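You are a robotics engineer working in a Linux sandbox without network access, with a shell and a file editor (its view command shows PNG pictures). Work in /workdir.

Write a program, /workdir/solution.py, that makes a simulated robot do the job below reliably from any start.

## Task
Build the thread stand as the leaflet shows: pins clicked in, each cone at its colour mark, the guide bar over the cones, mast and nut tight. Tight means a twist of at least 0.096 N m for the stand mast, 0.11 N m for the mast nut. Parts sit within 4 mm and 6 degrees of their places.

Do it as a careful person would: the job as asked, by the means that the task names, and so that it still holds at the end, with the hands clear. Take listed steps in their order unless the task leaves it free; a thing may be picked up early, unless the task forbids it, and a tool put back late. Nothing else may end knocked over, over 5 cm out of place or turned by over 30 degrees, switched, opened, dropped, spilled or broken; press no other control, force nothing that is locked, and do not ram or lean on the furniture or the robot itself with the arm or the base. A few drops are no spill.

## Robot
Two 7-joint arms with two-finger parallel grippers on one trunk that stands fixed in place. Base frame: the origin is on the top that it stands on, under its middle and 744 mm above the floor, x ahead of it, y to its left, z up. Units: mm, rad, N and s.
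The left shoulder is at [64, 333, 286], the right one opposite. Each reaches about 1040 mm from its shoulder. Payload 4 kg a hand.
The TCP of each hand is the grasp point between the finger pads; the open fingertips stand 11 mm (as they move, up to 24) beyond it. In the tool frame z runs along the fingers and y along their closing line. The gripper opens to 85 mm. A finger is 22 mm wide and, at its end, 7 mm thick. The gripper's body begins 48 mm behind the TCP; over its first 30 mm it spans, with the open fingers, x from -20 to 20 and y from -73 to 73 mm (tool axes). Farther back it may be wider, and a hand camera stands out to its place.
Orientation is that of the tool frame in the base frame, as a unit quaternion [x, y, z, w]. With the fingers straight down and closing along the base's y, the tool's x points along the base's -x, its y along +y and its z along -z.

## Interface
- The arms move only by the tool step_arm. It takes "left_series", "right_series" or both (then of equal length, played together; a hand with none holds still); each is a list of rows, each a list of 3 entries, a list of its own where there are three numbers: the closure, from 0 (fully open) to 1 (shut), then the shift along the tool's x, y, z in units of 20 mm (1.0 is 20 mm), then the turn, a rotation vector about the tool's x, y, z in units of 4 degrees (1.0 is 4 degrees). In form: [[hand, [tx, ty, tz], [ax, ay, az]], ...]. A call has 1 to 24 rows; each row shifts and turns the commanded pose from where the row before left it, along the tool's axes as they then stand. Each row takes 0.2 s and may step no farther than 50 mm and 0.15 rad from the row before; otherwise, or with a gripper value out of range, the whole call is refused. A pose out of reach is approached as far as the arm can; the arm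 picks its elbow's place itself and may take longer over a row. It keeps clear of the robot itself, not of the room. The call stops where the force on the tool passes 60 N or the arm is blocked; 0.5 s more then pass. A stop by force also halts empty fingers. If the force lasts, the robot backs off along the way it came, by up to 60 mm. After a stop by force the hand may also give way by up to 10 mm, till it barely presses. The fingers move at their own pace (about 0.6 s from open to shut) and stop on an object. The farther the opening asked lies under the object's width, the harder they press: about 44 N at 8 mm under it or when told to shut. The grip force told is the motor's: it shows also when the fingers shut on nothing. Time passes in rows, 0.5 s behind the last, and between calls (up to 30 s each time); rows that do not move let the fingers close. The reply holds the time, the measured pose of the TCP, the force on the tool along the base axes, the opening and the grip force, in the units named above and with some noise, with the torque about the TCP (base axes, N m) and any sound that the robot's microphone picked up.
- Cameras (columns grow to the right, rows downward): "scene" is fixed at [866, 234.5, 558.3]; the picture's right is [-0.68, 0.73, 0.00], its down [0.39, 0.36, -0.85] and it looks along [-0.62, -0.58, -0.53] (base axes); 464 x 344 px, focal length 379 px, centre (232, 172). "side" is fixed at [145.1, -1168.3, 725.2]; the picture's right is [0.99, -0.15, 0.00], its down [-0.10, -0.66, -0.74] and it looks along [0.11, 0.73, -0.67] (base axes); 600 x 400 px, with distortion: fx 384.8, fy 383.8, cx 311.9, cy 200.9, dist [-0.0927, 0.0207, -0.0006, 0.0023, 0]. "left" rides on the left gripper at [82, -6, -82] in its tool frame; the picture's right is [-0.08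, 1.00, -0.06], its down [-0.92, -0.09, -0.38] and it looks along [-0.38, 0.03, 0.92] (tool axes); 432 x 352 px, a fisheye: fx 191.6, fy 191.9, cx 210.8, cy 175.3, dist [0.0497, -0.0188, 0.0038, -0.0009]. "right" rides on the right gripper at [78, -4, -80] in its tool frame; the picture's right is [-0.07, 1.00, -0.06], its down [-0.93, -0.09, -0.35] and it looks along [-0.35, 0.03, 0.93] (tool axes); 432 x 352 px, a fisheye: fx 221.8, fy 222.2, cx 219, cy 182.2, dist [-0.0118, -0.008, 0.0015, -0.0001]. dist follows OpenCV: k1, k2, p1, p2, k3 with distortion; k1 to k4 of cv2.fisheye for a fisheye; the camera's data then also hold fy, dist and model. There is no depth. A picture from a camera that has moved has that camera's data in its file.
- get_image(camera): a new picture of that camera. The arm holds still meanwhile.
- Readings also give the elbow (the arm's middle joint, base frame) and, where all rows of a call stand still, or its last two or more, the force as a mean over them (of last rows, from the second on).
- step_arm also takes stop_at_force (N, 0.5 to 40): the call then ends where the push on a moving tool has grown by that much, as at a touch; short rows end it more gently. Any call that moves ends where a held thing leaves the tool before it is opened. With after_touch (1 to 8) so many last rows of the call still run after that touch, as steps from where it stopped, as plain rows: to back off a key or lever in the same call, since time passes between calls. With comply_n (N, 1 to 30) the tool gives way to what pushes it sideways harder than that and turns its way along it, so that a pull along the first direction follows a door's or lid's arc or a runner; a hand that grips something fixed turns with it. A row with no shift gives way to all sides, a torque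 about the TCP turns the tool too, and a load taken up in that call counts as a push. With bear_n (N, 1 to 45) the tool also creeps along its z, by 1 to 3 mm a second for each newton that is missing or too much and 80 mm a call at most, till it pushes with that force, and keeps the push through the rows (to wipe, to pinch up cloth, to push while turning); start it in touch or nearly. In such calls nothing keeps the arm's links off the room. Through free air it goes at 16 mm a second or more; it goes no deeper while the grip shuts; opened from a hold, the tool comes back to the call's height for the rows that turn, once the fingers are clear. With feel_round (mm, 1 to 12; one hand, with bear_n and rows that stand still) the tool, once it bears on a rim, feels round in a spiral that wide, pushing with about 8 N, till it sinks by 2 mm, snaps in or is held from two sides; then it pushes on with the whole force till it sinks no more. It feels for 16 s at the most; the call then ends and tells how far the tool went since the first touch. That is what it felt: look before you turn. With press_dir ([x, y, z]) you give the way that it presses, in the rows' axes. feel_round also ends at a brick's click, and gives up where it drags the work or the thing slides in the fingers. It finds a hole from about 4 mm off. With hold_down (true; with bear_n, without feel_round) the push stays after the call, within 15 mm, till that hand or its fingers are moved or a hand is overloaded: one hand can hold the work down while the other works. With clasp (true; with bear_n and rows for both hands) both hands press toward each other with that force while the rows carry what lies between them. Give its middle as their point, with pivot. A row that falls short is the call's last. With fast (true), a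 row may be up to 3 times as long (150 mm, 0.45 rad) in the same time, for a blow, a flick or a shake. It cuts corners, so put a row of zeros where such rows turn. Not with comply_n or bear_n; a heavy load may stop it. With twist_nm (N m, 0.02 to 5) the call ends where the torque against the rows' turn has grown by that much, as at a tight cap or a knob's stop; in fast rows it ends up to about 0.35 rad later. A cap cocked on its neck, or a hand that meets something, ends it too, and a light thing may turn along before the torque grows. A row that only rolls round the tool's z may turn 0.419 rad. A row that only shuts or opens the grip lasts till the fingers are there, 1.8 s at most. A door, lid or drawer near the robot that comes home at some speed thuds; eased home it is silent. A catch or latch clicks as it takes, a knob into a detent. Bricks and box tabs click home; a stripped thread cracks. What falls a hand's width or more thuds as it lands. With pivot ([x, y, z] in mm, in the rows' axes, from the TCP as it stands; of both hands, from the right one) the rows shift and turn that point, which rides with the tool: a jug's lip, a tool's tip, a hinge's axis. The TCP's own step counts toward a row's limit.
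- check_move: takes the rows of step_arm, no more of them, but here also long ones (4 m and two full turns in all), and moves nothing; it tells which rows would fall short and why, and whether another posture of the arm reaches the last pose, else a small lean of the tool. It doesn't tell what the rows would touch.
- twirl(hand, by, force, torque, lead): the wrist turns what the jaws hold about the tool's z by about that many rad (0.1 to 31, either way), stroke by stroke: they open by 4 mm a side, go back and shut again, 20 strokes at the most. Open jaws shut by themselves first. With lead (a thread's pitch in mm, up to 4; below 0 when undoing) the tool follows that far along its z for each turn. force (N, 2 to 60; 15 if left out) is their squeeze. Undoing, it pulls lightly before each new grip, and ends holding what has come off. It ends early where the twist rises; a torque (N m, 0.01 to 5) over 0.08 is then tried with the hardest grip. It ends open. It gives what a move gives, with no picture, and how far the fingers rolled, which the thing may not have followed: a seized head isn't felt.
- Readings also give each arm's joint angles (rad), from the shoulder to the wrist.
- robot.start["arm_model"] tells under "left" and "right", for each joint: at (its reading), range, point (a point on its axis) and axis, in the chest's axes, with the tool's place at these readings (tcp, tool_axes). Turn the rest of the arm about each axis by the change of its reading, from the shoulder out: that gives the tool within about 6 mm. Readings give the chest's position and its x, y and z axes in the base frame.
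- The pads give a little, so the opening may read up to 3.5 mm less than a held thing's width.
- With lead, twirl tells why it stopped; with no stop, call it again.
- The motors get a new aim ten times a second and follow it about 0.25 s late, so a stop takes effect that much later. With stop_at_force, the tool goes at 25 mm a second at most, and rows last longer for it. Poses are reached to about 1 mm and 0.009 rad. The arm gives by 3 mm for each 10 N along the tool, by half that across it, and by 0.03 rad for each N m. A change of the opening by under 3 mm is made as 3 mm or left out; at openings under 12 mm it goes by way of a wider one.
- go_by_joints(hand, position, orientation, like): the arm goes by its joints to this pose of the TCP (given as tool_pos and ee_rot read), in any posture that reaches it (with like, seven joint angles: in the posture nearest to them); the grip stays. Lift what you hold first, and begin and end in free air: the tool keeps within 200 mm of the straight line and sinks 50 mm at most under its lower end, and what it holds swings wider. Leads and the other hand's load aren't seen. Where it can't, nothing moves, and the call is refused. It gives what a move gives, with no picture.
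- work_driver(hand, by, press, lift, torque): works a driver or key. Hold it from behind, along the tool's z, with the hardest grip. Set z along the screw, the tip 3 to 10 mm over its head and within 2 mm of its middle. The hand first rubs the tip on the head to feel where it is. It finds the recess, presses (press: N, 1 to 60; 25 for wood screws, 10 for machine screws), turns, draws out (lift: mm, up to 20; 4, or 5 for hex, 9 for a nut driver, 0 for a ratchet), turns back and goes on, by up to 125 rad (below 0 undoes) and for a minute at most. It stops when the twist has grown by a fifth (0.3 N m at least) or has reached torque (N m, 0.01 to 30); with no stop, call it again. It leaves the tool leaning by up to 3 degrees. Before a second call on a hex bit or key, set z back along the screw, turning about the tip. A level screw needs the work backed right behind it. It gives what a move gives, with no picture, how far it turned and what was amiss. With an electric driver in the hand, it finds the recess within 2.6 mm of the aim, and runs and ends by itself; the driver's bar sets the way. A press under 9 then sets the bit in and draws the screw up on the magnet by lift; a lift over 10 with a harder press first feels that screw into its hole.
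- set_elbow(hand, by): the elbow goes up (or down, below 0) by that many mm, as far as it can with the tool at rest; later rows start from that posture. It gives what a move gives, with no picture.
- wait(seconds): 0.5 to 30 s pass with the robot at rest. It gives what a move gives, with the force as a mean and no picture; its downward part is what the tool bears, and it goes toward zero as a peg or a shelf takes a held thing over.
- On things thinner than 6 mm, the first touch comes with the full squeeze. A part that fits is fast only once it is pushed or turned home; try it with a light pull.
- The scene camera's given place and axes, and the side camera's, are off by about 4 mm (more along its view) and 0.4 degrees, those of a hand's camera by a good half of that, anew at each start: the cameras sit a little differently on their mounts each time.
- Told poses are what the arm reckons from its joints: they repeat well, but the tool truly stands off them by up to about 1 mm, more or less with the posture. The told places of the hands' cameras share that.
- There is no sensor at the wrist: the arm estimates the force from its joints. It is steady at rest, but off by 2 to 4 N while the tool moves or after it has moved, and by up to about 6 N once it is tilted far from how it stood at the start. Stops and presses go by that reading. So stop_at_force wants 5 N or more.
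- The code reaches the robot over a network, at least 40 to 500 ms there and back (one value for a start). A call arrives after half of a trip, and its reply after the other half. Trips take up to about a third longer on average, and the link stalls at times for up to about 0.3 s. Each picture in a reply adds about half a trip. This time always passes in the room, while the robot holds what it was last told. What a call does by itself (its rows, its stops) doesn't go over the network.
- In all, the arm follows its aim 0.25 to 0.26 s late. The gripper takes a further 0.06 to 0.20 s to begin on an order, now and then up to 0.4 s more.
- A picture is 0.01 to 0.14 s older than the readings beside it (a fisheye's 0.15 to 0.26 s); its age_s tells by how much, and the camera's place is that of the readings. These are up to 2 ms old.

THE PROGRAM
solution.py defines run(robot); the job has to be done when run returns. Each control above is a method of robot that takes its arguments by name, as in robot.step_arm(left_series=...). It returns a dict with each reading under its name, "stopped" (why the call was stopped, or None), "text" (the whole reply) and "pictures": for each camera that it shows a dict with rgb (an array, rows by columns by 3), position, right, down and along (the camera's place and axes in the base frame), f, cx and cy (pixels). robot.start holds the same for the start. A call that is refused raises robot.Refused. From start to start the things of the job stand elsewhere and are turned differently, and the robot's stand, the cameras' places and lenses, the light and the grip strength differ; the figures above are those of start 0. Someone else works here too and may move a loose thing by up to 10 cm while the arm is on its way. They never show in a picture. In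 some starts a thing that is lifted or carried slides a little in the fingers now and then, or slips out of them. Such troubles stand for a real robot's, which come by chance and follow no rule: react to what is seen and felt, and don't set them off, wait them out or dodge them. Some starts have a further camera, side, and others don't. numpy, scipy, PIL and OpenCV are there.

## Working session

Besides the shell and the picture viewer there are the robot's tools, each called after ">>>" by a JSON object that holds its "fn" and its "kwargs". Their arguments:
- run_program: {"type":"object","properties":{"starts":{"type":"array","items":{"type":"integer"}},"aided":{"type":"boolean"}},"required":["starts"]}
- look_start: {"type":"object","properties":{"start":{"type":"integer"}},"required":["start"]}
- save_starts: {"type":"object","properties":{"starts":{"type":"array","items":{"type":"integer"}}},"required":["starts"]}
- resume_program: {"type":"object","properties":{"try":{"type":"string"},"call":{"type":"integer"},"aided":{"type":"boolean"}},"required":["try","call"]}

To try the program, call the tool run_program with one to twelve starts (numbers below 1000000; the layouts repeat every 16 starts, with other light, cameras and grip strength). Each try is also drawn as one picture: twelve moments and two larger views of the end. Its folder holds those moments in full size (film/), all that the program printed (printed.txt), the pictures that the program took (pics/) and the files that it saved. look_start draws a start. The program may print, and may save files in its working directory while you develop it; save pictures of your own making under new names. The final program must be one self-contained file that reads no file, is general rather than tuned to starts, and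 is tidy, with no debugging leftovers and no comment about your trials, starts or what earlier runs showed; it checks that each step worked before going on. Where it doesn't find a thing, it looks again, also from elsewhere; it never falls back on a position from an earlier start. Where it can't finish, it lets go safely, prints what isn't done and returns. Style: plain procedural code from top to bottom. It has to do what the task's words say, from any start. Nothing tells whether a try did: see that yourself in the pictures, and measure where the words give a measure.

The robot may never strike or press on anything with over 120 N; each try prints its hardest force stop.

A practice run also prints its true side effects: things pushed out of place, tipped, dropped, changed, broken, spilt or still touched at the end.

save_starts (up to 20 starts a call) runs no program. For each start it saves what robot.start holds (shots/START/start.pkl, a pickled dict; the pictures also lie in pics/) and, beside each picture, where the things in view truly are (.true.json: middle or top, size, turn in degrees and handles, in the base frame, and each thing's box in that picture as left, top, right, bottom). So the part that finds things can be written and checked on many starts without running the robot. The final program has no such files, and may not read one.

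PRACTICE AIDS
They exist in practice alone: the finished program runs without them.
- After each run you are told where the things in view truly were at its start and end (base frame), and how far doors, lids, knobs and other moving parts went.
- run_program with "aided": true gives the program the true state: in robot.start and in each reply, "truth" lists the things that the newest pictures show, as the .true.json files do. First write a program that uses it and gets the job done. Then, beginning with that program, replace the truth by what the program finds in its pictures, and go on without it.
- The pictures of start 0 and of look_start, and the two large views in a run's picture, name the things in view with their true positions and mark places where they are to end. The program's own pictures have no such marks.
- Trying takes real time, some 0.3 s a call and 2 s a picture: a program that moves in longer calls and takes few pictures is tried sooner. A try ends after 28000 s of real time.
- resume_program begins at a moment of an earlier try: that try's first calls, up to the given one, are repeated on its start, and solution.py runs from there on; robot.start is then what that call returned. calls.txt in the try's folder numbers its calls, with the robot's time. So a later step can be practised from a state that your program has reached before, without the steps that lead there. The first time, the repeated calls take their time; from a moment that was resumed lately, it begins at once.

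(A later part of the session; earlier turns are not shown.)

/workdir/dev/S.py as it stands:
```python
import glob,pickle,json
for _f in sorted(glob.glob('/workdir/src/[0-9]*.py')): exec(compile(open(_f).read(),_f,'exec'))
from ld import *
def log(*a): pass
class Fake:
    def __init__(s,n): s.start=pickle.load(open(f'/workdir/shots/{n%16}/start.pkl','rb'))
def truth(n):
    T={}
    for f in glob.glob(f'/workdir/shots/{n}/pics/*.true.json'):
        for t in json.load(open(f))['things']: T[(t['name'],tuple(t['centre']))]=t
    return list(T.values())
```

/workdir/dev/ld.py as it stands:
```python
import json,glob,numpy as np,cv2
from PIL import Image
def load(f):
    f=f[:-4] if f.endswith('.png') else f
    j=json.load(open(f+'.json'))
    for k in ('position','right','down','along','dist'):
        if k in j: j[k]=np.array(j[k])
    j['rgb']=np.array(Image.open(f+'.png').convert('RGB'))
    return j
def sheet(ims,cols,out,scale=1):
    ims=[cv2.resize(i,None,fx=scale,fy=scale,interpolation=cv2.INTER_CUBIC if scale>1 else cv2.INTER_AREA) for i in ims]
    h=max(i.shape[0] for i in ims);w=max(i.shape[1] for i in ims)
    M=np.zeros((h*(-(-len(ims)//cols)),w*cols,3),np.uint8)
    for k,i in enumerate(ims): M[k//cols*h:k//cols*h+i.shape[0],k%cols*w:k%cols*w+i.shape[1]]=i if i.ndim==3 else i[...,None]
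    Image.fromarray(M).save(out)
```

>>> {"fn": "run_program", "kwargs": {"starts": [0,1,2,4,5,7,8,10,13,15], "aided": true}}

```text
start 0: the program ran to its end; ended at 92 s after 46 calls; force stops 0; side effects: none; picture: runs/008_start0/film.png
truly, at the start (base frame, mm): thread stand base middle [198.0, -378.0, 15.0], turned 79.0 degrees; felt pad middle [210.0, -756.0, 9.0], turned -97.0 degrees; cone holder middle [113.0, -791.0, 25.0], turned -56.0 degrees; blue thread cone middle [389.0, -156.0, 53.0], turned 165.0 degrees; felt pad middle [221.0, -670.0, 9.0], turned -97.0 degrees; cone holder middle [123.0, -735.0, 25.0], turned 39.0 degrees; white thread cone middle [397.0, -74.0, 53.0], turned 42.0 degrees; felt pad middle [292.0, -767.0, 9.0], turned -97.0 degrees; cone holder middle [148.0, -660.0, 25.0], turned -100.0 degrees; red thread cone middle [323.0, -15.0, 53.0], turned 61.0 degrees; felt pad middle [303.0, -681.0, 9.0], turned -97.0 degrees; cone holder middle [132.0, -599.0, 25.0], turned 152.0 degrees; yellow thread cone middle [305.0, -147.0, 53.0], turned -117.0 degrees; thread guide bar middle [333.0, 40.0, 16.0], turned 171.0 degrees; spool pin middle [68.0, -787.0, 51.0], turned 146.0 degrees; spool pin middle [76.0, -726.0, 51.0], turned 17.0 degrees
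truly, at the end (base frame, mm): thread stand base middle [198.0, -378.0, 15.0], turned 79.0 degrees; felt pad middle [210.0, -756.0, 9.0], turned -97.0 degrees; cone holder middle [113.0, -791.0, 25.0], turned -56.0 degrees; blue thread cone middle [389.0, -156.0, 53.0], turned 165.0 degrees; felt pad middle [221.0, -670.0, 9.0], turned -97.0 degrees; cone holder middle [123.0, -735.0, 25.0], turned 39.0 degrees; white thread cone middle [397.0, -74.0, 53.0], turned 42.0 degrees; felt pad middle [292.0, -767.0, 9.0], turned -97.0 degrees; cone holder middle [148.0, -660.0, 25.0], turned -100.0 degrees; red thread cone middle [323.0, -15.0, 53.0], turned 61.0 degrees; felt pad middle [303.0, -681.0, 9.0], turned -97.0 degrees; cone holder middle [132.0, -599.0, 25.0], turned 152.0 degrees; yellow thread cone middle [305.0, -147.0, 53.0], turned -117.0 degrees; thread guide bar middle [333.0, 40.0, 16.0], turned 171.0 degrees; spool pin middle [68.0, -787.0, 51.0], turned 146.0 degrees; spool pin middle [76.0, -726.0, 51.0], turned 17.0 degrees

start 1: the program ran to its end; ended at 90 s after 46 calls; force stops 0; side effects: none; picture: runs/008_start1/film.png
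truly, at the start (base frame, mm): thread stand base middle [223.0, -400.0, 13.0], turned 86.0 degrees; felt pad middle [271.0, -756.0, 7.0], turned -90.0 degrees; cone holder middle [202.0, -794.0, 24.0], turned -68.0 degrees; blue thread cone middle [363.0, -108.0, 52.0], turned 142.0 degrees; felt pad middle [270.0, -667.0, 7.0], turned -90.0 degrees; cone holder middle [191.0, -716.0, 24.0], turned 67.0 degrees; white thread cone middle [366.0, -18.0, 52.0], turned 10.0 degrees; felt pad middle [355.0, -755.0, 7.0], turned -90.0 degrees; cone holder middle [198.0, -668.0, 24.0], turned 148.0 degrees; red thread cone middle [272.0, -49.0, 52.0], turned 10.0 degrees; felt pad middle [354.0, -667.0, 7.0], turned -90.0 degrees; cone holder middle [192.0, -607.0, 24.0], turned 75.0 degrees; yellow thread cone middle [285.0, -139.0, 52.0], turned 44.0 degrees; thread guide bar middle [244.0, 27.0, 15.0], turned -167.0 degrees; spool pin middle [153.0, -805.0, 50.0], turned -179.0 degrees; spool pin middle [131.0, -744.0, 50.0], turned 0.0 degrees
truly, at the end (base frame, mm): thread stand base middle [223.0, -400.0, 13.0], turned 86.0 degrees; felt pad middle [271.0, -756.0, 7.0], turned -90.0 degrees; cone holder middle [202.0, -794.0, 24.0], turned -68.0 degrees; blue thread cone middle [363.0, -108.0, 52.0], turned 142.0 degrees; felt pad middle [270.0, -667.0, 7.0], turned -90.0 degrees; cone holder middle [191.0, -716.0, 24.0], turned 67.0 degrees; white thread cone middle [366.0, -18.0, 52.0], turned 10.0 degrees; felt pad middle [355.0, -755.0, 7.0], turned -90.0 degrees; cone holder middle [198.0, -668.0, 24.0], turned 148.0 degrees; red thread cone middle [272.0, -49.0, 52.0], turned 10.0 degrees; felt pad middle [354.0, -667.0, 7.0], turned -90.0 degrees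; cone holder middle [192.0, -607.0, 24.0], turned 75.0 degrees; yellow thread cone middle [285.0, -139.0, 52.0], turned 44.0 degrees; thread guide bar middle [244.0, 27.0, 15.0], turned -167.0 degrees; spool pin middle [153.0, -805.0, 50.0], turned -179.0 degrees; spool pin middle [131.0, -744.0, 50.0], turned 0.0 degrees

start 2: the program ran to its end; ended at 91 s after 46 calls; force stops 0; side effects: none; picture: runs/008_start2/film.png
truly, at the start (base frame, mm): thread stand base middle [187.0, -379.0, 12.0], turned 85.0 degrees; felt pad middle [224.0, -755.0, 6.0], turned -97.0 degrees; cone holder middle [169.0, -802.0, 22.0], turned -99.0 degrees; blue thread cone middle [325.0, -149.0, 50.0], turned -99.0 degrees; felt pad middle [235.0, -669.0, 6.0], turned -97.0 degrees; cone holder middle [145.0, -738.0, 22.0], turned 75.0 degrees; white thread cone middle [252.0, -46.0, 50.0], turned -53.0 degrees; felt pad middle [306.0, -765.0, 6.0], turned -97.0 degrees; cone holder middle [160.0, -662.0, 22.0], turned 12.0 degrees; red thread cone middle [319.0, -51.0, 50.0], turned -175.0 degrees; felt pad middle [317.0, -679.0, 6.0], turned -97.0 degrees; cone holder middle [142.0, -615.0, 22.0], turned 103.0 degrees; yellow thread cone middle [247.0, -121.0, 50.0], turned 164.0 degrees; thread guide bar middle [265.0, 44.0, 14.0], turned -8.0 degrees; spool pin middle [110.0, -792.0, 48.0], turned -118.0 degrees; spool pin middle [111.0, -724.0, 48.0], turned 146.0 degrees
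truly, at the end (base frame, mm): thread stand base middle [187.0, -379.0, 12.0], turned 85.0 degrees; felt pad middle [224.0, -755.0, 6.0], turned -97.0 degrees; cone holder middle [169.0, -802.0, 22.0], turned -99.0 degrees; blue thread cone middle [325.0, -149.0, 50.0], turned -99.0 degrees; felt pad middle [235.0, -669.0, 6.0], turned -97.0 degrees; cone holder middle [145.0, -738.0, 22.0], turned 75.0 degrees; white thread cone middle [252.0, -46.0, 50.0], turned -53.0 degrees; felt pad middle [306.0, -765.0, 6.0], turned -97.0 degrees; cone holder middle [160.0, -662.0, 22.0], turned 12.0 degrees; red thread cone middle [319.0, -51.0, 50.0], turned -175.0 degrees; felt pad middle [317.0, -679.0, 6.0], turned -97.0 degrees; cone holder middle [142.0, -615.0, 22.0], turned 103.0 degrees; yellow thread cone middle [247.0, -121.0, 50.0], turned 164.0 degrees; thread guide bar middle [265.0, 44.0, 14.0], turned -8.0 degrees; spool pin middle [110.0, -792.0, 48.0], turned -118.0 degrees; spool pin middle [111.0, -724.0, 48.0], turned 146.0 degrees

start 4: the program ran to its end; ended at 84 s after 46 calls; force stops 0; side effects: none; picture: runs/008_start4/film.png
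truly, at the start (base frame, mm): thread stand base middle [197.0, 309.0, 16.0], turned 98.0 degrees; felt pad middle [289.0, -53.0, 11.0], turned -80.0 degrees; cone holder middle [254.0, -105.0, 26.0], turned -92.0 degrees; blue thread cone middle [272.0, 536.0, 53.0], turned -169.0 degrees; felt pad middle [274.0, 30.0, 11.0], turned -80.0 degrees; cone holder middle [236.0, -37.0, 26.0], turned 111.0 degrees; white thread cone middle [205.0, 621.0, 53.0], turned -174.0 degrees; felt pad middle [368.0, -39.0, 11.0], turned -80.0 degrees; cone holder middle [212.0, 17.0, 26.0], turned 28.0 degrees; red thread cone middle [282.0, 601.0, 53.0], turned -21.0 degrees; felt pad middle [353.0, 44.0, 11.0], turned -80.0 degrees; cone holder middle [210.0, 63.0, 26.0], turned -86.0 degrees; yellow thread cone middle [212.0, 552.0, 53.0], turned -140.0 degrees; thread guide bar middle [191.0, 696.0, 18.0], turned -4.0 degrees; spool pin middle [167.0, -124.0, 51.0], turned -143.0 degrees; spool pin middle [156.0, -65.0, 51.0], turned 30.0 degrees
truly, at the end (base frame, mm): thread stand base middle [197.0, 309.0, 16.0], turned 98.0 degrees; felt pad middle [289.0, -53.0, 11.0], turned -80.0 degrees; cone holder middle [254.0, -105.0, 26.0], turned -92.0 degrees; blue thread cone middle [272.0, 536.0, 53.0], turned -169.0 degrees; felt pad middle [274.0, 30.0, 11.0], turned -80.0 degrees; cone holder middle [236.0, -37.0, 26.0], turned 111.0 degrees; white thread cone middle [205.0, 621.0, 53.0], turned -174.0 degrees; felt pad middle [368.0, -39.0, 11.0], turned -80.0 degrees; cone holder middle [212.0, 17.0, 26.0], turned 28.0 degrees; red thread cone middle [282.0, 601.0, 53.0], turned -21.0 degrees; felt pad middle [353.0, 44.0, 11.0], turned -80.0 degrees; cone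 holder middle [210.0, 63.0, 26.0], turned -86.0 degrees; yellow thread cone middle [212.0, 552.0, 53.0], turned -140.0 degrees; thread guide bar middle [191.0, 696.0, 18.0], turned -4.0 degrees; spool pin middle [167.0, -124.0, 51.0], turned -143.0 degrees; spool pin middle [156.0, -65.0, 51.0], turned 30.0 degrees

start 5: the program ran to its end; ended at 98 s after 46 calls; force stops 0; side effects: none; picture: runs/008_start5/film.png
truly, at the start (base frame, mm): thread stand base middle [200.0, -376.0, 11.0], turned 80.0 degrees; felt pad middle [172.0, -735.0, 5.0], turned -103.0 degrees; cone holder middle [83.0, -754.0, 21.0], turned 179.0 degrees; blue thread cone middle [295.0, -118.0, 49.0], turned 78.0 degrees; felt pad middle [192.0, -649.0, 5.0], turned -103.0 degrees; cone holder middle [103.0, -714.0, 21.0], turned -93.0 degrees; white thread cone middle [313.0, -8.0, 49.0], turned 96.0 degrees; felt pad middle [254.0, -754.0, 5.0], turned -103.0 degrees; cone holder middle [127.0, -632.0, 21.0], turned -59.0 degrees; red thread cone middle [408.0, -39.0, 49.0], turned 13.0 degrees; felt pad middle [274.0, -668.0, 5.0], turned -103.0 degrees; cone holder middle [121.0, -579.0, 21.0], turned 179.0 degrees; yellow thread cone middle [375.0, -125.0, 49.0], turned -47.0 degrees; thread guide bar middle [342.0, 49.0, 12.0], turned 159.0 degrees; spool pin middle [6.0, -742.0, 47.0], turned 179.0 degrees; spool pin middle [62.0, -685.0, 47.0], turned 147.0 degrees
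truly, at the end (base frame, mm): thread stand base middle [200.0, -376.0, 11.0], turned 80.0 degrees; felt pad middle [172.0, -735.0, 5.0], turned -103.0 degrees; cone holder middle [83.0, -754.0, 21.0], turned 179.0 degrees; blue thread cone middle [295.0, -118.0, 49.0], turned 78.0 degrees; felt pad middle [192.0, -649.0, 5.0], turned -103.0 degrees; cone holder middle [103.0, -714.0, 21.0], turned -93.0 degrees; white thread cone middle [313.0, -8.0, 49.0], turned 96.0 degrees; felt pad middle [254.0, -754.0, 5.0], turned -103.0 degrees; cone holder middle [127.0, -632.0, 21.0], turned -59.0 degrees; red thread cone middle [408.0, -39.0, 49.0], turned 13.0 degrees; felt pad middle [274.0, -668.0, 5.0], turned -103.0 degrees; cone holder middle [121.0, -579.0, 21.0], turned 179.0 degrees; yellow thread cone middle [375.0, -125.0, 49.0], turned -47.0 degrees; thread guide bar middle [342.0, 49.0, 12.0], turned 159.0 degrees; spool pin middle [6.0, -742.0, 47.0], turned 179.0 degrees; spool pin middle [62.0, -685.0, 47.0], turned 147.0 degrees

start 7: the program ran to its end; ended at 90 s after 46 calls; force stops 0; side effects: none; picture: runs/008_start7/film.png
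truly, at the start (base frame, mm): thread stand base middle [248.0, 299.0, 10.0], turned 96.0 degrees; felt pad middle [339.0, -41.0, 4.0], turned -76.0 degrees; cone holder middle [272.0, -89.0, 20.0], turned 79.0 degrees; blue thread cone middle [264.0, 557.0, 48.0], turned -77.0 degrees; felt pad middle [318.0, 43.0, 4.0], turned -76.0 degrees; cone holder middle [274.0, -38.0, 20.0], turned 103.0 degrees; white thread cone middle [246.0, 629.0, 48.0], turned -119.0 degrees; felt pad middle [419.0, -21.0, 4.0], turned -76.0 degrees; cone holder middle [240.0, -6.0, 20.0], turned 85.0 degrees; red thread cone middle [168.0, 539.0, 48.0], turned -74.0 degrees; felt pad middle [398.0, 63.0, 4.0], turned -76.0 degrees; cone holder middle [246.0, 87.0, 20.0], turned 154.0 degrees; yellow thread cone middle [142.0, 600.0, 48.0], turned 99.0 degrees; thread guide bar middle [122.0, 683.0, 9.0], turned 1.0 degrees; spool pin middle [220.0, -122.0, 45.0], turned 140.0 degrees; spool pin middle [205.0, -62.0, 45.0], turned 23.0 degrees
truly, at the end (base frame, mm): thread stand base middle [248.0, 299.0, 10.0], turned 96.0 degrees; felt pad middle [339.0, -41.0, 4.0], turned -76.0 degrees; cone holder middle [272.0, -89.0, 20.0], turned 79.0 degrees; blue thread cone middle [264.0, 557.0, 48.0], turned -77.0 degrees; felt pad middle [318.0, 43.0, 4.0], turned -76.0 degrees; cone holder middle [274.0, -38.0, 20.0], turned 103.0 degrees; white thread cone middle [246.0, 629.0, 48.0], turned -119.0 degrees; felt pad middle [419.0, -21.0, 4.0], turned -76.0 degrees; cone holder middle [240.0, -6.0, 20.0], turned 85.0 degrees; red thread cone middle [168.0, 539.0, 48.0], turned -74.0 degrees; felt pad middle [398.0, 63.0, 4.0], turned -76.0 degrees; cone holder middle [246.0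, 87.0, 20.0], turned 154.0 degrees; yellow thread cone middle [142.0, 600.0, 48.0], turned 99.0 degrees; thread guide bar middle [122.0, 683.0, 9.0], turned 1.0 degrees; spool pin middle [220.0, -122.0, 45.0], turned 140.0 degrees; spool pin middle [205.0, -62.0, 45.0], turned 23.0 degrees

start 8: the program ran to its end; ended at 80 s after 46 calls; force stops 0; side effects: none; picture: runs/008_start8/film.png
truly, at the start (base frame, mm): thread stand base middle [214.0, 307.0, 17.0], turned 102.0 degrees; felt pad middle [340.0, -28.0, 11.0], turned -78.0 degrees; cone holder middle [260.0, -95.0, 27.0], turned -52.0 degrees; blue thread cone middle [263.0, 695.0, 56.0], turned 101.0 degrees; felt pad middle [322.0, 59.0, 11.0], turned -78.0 degrees; cone holder middle [233.0, -31.0, 27.0], turned -83.0 degrees; white thread cone middle [203.0, 530.0, 56.0], turned 44.0 degrees; felt pad middle [422.0, -11.0, 11.0], turned -78.0 degrees; cone holder middle [243.0, 20.0, 27.0], turned 80.0 degrees; red thread cone middle [166.0, 650.0, 56.0], turned 95.0 degrees; felt pad middle [405.0, 76.0, 11.0], turned -78.0 degrees; cone holder middle [230.0, 75.0, 27.0], turned -21.0 degrees; yellow thread cone middle [272.0, 587.0, 56.0], turned 48.0 degrees; thread guide bar middle [143.0, 713.0, 19.0], turned 19.0 degrees; spool pin middle [213.0, -105.0, 53.0], turned -132.0 degrees; spool pin middle [201.0, -43.0, 53.0], turned -62.0 degrees
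truly, at the end (base frame, mm): thread stand base middle [214.0, 307.0, 17.0], turned 102.0 degrees; felt pad middle [340.0, -28.0, 11.0], turned -78.0 degrees; cone holder middle [260.0, -95.0, 27.0], turned -52.0 degrees; blue thread cone middle [263.0, 695.0, 56.0], turned 101.0 degrees; felt pad middle [322.0, 59.0, 11.0], turned -78.0 degrees; cone holder middle [233.0, -31.0, 27.0], turned -83.0 degrees; white thread cone middle [203.0, 530.0, 56.0], turned 44.0 degrees; felt pad middle [422.0, -11.0, 11.0], turned -78.0 degrees; cone holder middle [243.0, 20.0, 27.0], turned 80.0 degrees; red thread cone middle [166.0, 650.0, 56.0], turned 95.0 degrees; felt pad middle [405.0, 76.0, 11.0], turned -78.0 degrees; cone holder middle [230.0, 75.0, 27.0], turned -21.0 degrees; yellow thread cone middle [272.0, 587.0, 56.0], turned 48.0 degrees; thread guide bar middle [143.0, 713.0, 19.0], turned 19.0 degrees; spool pin middle [213.0, -105.0, 53.0], turned -132.0 degrees; spool pin middle [201.0, -43.0, 53.0], turned -62.0 degrees

start 10: the program ran to its end; ended at 98 s after 46 calls; force stops 0; side effects: none; picture: runs/008_start10/film.png
truly, at the start (base frame, mm): thread stand base middle [207.0, -474.0, 15.0], turned 92.0 degrees; felt pad middle [241.0, -817.0, 10.0], turned -89.0 degrees; cone holder middle [159.0, -881.0, 25.0], turned 89.0 degrees; blue thread cone middle [290.0, -92.0, 52.0], turned -159.0 degrees; felt pad middle [240.0, -733.0, 10.0], turned -89.0 degrees; cone holder middle [165.0, -814.0, 25.0], turned 6.0 degrees; white thread cone middle [221.0, -183.0, 52.0], turned 89.0 degrees; felt pad middle [321.0, -815.0, 10.0], turned -89.0 degrees; cone holder middle [174.0, -755.0, 25.0], turned 41.0 degrees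; red thread cone middle [320.0, -182.0, 52.0], turned 53.0 degrees; felt pad middle [319.0, -732.0, 10.0], turned -89.0 degrees; cone holder middle [187.0, -688.0, 25.0], turned -86.0 degrees; yellow thread cone middle [229.0, -96.0, 52.0], turned 163.0 degrees; thread guide bar middle [230.0, -35.0, 16.0], turned 11.0 degrees; spool pin middle [111.0, -866.0, 49.0], turned 57.0 degrees; spool pin middle [110.0, -807.0, 49.0], turned 143.0 degrees
truly, at the end (base frame, mm): thread stand base middle [207.0, -474.0, 15.0], turned 92.0 degrees; felt pad middle [241.0, -817.0, 10.0], turned -89.0 degrees; cone holder middle [159.0, -881.0, 25.0], turned 89.0 degrees; blue thread cone middle [290.0, -92.0, 52.0], turned -159.0 degrees; felt pad middle [240.0, -733.0, 10.0], turned -89.0 degrees; cone holder middle [165.0, -814.0, 25.0], turned 6.0 degrees; white thread cone middle [221.0, -183.0, 52.0], turned 89.0 degrees; felt pad middle [321.0, -815.0, 10.0], turned -89.0 degrees; cone holder middle [174.0, -755.0, 25.0], turned 41.0 degrees; red thread cone middle [320.0, -182.0, 52.0], turned 53.0 degrees; felt pad middle [319.0, -732.0, 10.0], turned -89.0 degrees; cone holder middle [187.0, -688.0, 25.0], turned -86.0 degrees; yellow thread cone middle [229.0, -96.0, 52.0], turned 163.0 degrees; thread guide bar middle [230.0, -35.0, 16.0], turned 11.0 degrees; spool pin middle [111.0, -866.0, 49.0], turned 57.0 degrees; spool pin middle [110.0, -807.0, 49.0], turned 143.0 degrees

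start 13: the program ran to its end; ended at 82 s after 46 calls; force stops 0; side effects: none; picture: runs/008_start13/film.png
truly, at the start (base frame, mm): thread stand base middle [183.0, -395.0, 12.0], turned 86.0 degrees; felt pad middle [296.0, -749.0, 6.0], turned -94.0 degrees; cone holder middle [238.0, -774.0, 22.0], turned -69.0 degrees; blue thread cone middle [279.0, -136.0, 49.0], turned -78.0 degrees; felt pad middle [301.0, -664.0, 6.0], turned -94.0 degrees; cone holder middle [243.0, -723.0, 22.0], turned 2.0 degrees; white thread cone middle [289.0, -51.0, 49.0], turned 113.0 degrees; felt pad middle [377.0, -755.0, 6.0], turned -94.0 degrees; cone holder middle [209.0, -672.0, 22.0], turned 33.0 degrees; red thread cone middle [350.0, -145.0, 49.0], turned -77.0 degrees; felt pad middle [383.0, -670.0, 6.0], turned -94.0 degrees; cone holder middle [241.0, -623.0, 22.0], turned -45.0 degrees; yellow thread cone middle [380.0, -85.0, 49.0], turned 27.0 degrees; thread guide bar middle [292.0, 37.0, 13.0], turned -15.0 degrees; spool pin middle [178.0, -792.0, 47.0], turned -24.0 degrees; spool pin middle [162.0, -728.0, 47.0], turned -62.0 degrees
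truly, at the end (base frame, mm): thread stand base middle [183.0, -395.0, 12.0], turned 86.0 degrees; felt pad middle [296.0, -749.0, 6.0], turned -94.0 degrees; cone holder middle [238.0, -774.0, 22.0], turned -69.0 degrees; blue thread cone middle [279.0, -136.0, 49.0], turned -78.0 degrees; felt pad middle [301.0, -664.0, 6.0], turned -94.0 degrees; cone holder middle [243.0, -723.0, 22.0], turned 2.0 degrees; white thread cone middle [289.0, -51.0, 49.0], turned 113.0 degrees; felt pad middle [377.0, -755.0, 6.0], turned -94.0 degrees; cone holder middle [209.0, -672.0, 22.0], turned 33.0 degrees; red thread cone middle [350.0, -145.0, 49.0], turned -77.0 degrees; felt pad middle [383.0, -670.0, 6.0], turned -94.0 degrees; cone holder middle [241.0, -623.0, 22.0], turned -45.0 degrees; yellow thread cone middle [380.0, -85.0, 49.0], turned 27.0 degrees; thread guide bar middle [292.0, 37.0, 13.0], turned -15.0 degrees; spool pin middle [178.0, -792.0, 47.0], turned -24.0 degrees; spool pin middle [162.0, -728.0, 47.0], turned -62.0 degrees

start 15: the program ran to its end; ended at 81 s after 46 calls; force stops 0; side effects: none; picture: runs/008_start15/film.png
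truly, at the start (base frame, mm): thread stand base middle [168.0, -394.0, 12.0], turned 87.0 degrees; felt pad middle [273.0, -773.0, 6.0], turned -83.0 degrees; cone holder middle [187.0, -827.0, 22.0], turned 21.0 degrees; blue thread cone middle [344.0, -34.0, 49.0], turned 35.0 degrees; felt pad middle [263.0, -688.0, 6.0], turned -83.0 degrees; cone holder middle [201.0, -757.0, 22.0], turned 20.0 degrees; white thread cone middle [263.0, -71.0, 49.0], turned -34.0 degrees; felt pad middle [354.0, -763.0, 6.0], turned -83.0 degrees; cone holder middle [170.0, -723.0, 22.0], turned 131.0 degrees; red thread cone middle [268.0, -144.0, 49.0], turned 136.0 degrees; felt pad middle [344.0, -678.0, 6.0], turned -83.0 degrees; cone holder middle [175.0, -642.0, 22.0], turned 116.0 degrees; yellow thread cone middle [336.0, -137.0, 49.0], turned 85.0 degrees; thread guide bar middle [251.0, 33.0, 13.0], turned 7.0 degrees; spool pin middle [145.0, -837.0, 47.0], turned -21.0 degrees; spool pin middle [138.0, -776.0, 47.0], turned 64.0 degrees
truly, at the end (base frame, mm): thread stand base middle [168.0, -394.0, 12.0], turned 87.0 degrees; felt pad middle [273.0, -773.0, 6.0], turned -83.0 degrees; cone holder middle [187.0, -827.0, 22.0], turned 21.0 degrees; blue thread cone middle [344.0, -34.0, 49.0], turned 35.0 degrees; felt pad middle [263.0, -688.0, 6.0], turned -83.0 degrees; cone holder middle [201.0, -757.0, 22.0], turned 20.0 degrees; white thread cone middle [263.0, -71.0, 49.0], turned -34.0 degrees; felt pad middle [354.0, -763.0, 6.0], turned -83.0 degrees; cone holder middle [170.0, -723.0, 22.0], turned 131.0 degrees; red thread cone middle [268.0, -144.0, 49.0], turned 136.0 degrees; felt pad middle [344.0, -678.0, 6.0], turned -83.0 degrees;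 cone holder middle [175.0, -642.0, 22.0], turned 116.0 degrees; yellow thread cone middle [336.0, -137.0, 49.0], turned 85.0 degrees; thread guide bar middle [251.0, 33.0, 13.0], turned 7.0 degrees; spool pin middle [145.0, -837.0, 47.0], turned -21.0 degrees; spool pin middle [138.0, -776.0, 47.0], turned 64.0 degrees
```

```bash
cd /workdir; ls runs; cat runs/*_start15/log.txt | cut -c1-150 | awk 'NR%2==1'
```

```text
002_start9
003_start9
004_start9
005_start15
006_start9
007_start9
008_start0
008_start1
008_start10
008_start13
008_start15
008_start2
008_start4
008_start5
008_start7
008_start8
   . 0.0 l [542.7, -30.2, 281.4] F [0.0, 0.0, 0.0] g 85.2 0.2 q [ 0.6  0.8 -0.1  0.8  0.1  1.6  2.5]
   . 6.2 r [300.2, -419.8, 369.7] F [2.0, 0.7, -0.2] g 85.2 0.0 q [-0.4 -0.1 -0.   1.8 -0.   1.5  0.4]
   . 13.9 l [299.9, 420.0, 369.9] F [1.2, -0.9, 1.3] g 85.2 0.1 q [-0.3 -0.1  0.   1.8  0.   1.5  0.4]
   . 18.3 r [210.5, -201.1, 279.8] F [2.0, 0.2, -0.4] g 85.2 0.0 q [ 0.7 -0.2 -0.   2.1  0.   1.2  0. ]
   . 21.0 r [236.2, -56.1, 280.4] F [2.2, -0.6, 1.3] g 85.2 0.0 q [ 1.   0.1 -0.   1.9  0.   1.2 -0. ]
   . 23.4 r [121.9, -128.9, 279.6] F [1.9, 0.9, 0.2] g 85.2 0.0 q [ 1.2 -0.2 -0.   2.1 -0.   1.2  0. ]
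   . 28.9 r [221.3, -383.0, 279.4] F [3.2, 0.8, -0.3] g 85.2 0.0 q [-0.3 -0.3  0.   2.2  0.   1.3 -0. ]
   . 39.0 r [187.4, -395.0, 130.3] F [0.6, -0.9, 0.8] g 85.2 0.1 q [-0.9  0.3 -0.5  2.3  0.1  0.9  2.9]
   . 43.6 r [247.4, -398.4, 139.9] F [0.0, -0.2, -0.3] g 85.2 0.0 q [-0.5  0.  -0.1  2.5  0.   0.6  1.8]
   . 50.0 r [188.1, -395.2, 150.4] F [2.3, 0.9, 1.3] g 85.2 0.1 q [-0.4  0.1 -0.   2.4  0.1  0.9  0.2]
   . 52.8 r [168.0, -394.2, 120.3] F [1.8, 1.2, 2.7] g 85.2 0.1 q [-0.2  0.5  0.   2.3  0.1  1.   0.1]
   . 58.3 r [247.9, -398.1, 140.1] F [0.0, 1.7, -0.1] g 85.2 0.1 q [-0.3  0.   0.1  2.5 -0.   0.6 -1.3]
   . 64.5 r [188.1, -395.0, 130.0] F [2.4, 0.8, 0.2] g 85.2 0.0 q [ 0.   0.3  0.1  2.4  0.3  0.9 -2.8]
   . 66.6 r [188.3, -395.0, 229.5] F [2.4, -0.4, -1.4] g 85.2 0.0 q [ 0.  -0.   0.1  2.2  0.2  1.3 -2.7]
   . 76.0 r [203.9, -569.3, 209.5] F [2.7, 2.7, 1.6] g 85.2 0.1 q [-1.   0.1  0.1  2.1 -0.   0.9  0. ]
   . 78.8 r [208.8, -733.3, 210.1] F [1.5, 2.1, 1.3] g 85.2 0.1 q [-1.2  0.4  0.   1.7 -0.   1.1  0. ]
   . 81.3 r [108.2, -643.0, 209.9] F [2.4, -1.6, -0.2] g 85.2 0.1 q [-1.5  0.1 -0.   2.   0.   1.   0. ]
```

```bash
cd /workdir; cat > dev/t.py <<'E'
from S import *
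ims=[]
for n in (0,5,8,13):
    fs=sorted(glob.glob(f'runs/008_start{n}/pics/*.png'))[4:]
    for i in (3,6,9,13,14): ims.append(load(fs[i])['rgb'][:290,16:-16])
sheet(ims,5,'dev/a.png')
E
python3 dev/t.py
```

```text
(no output)
```

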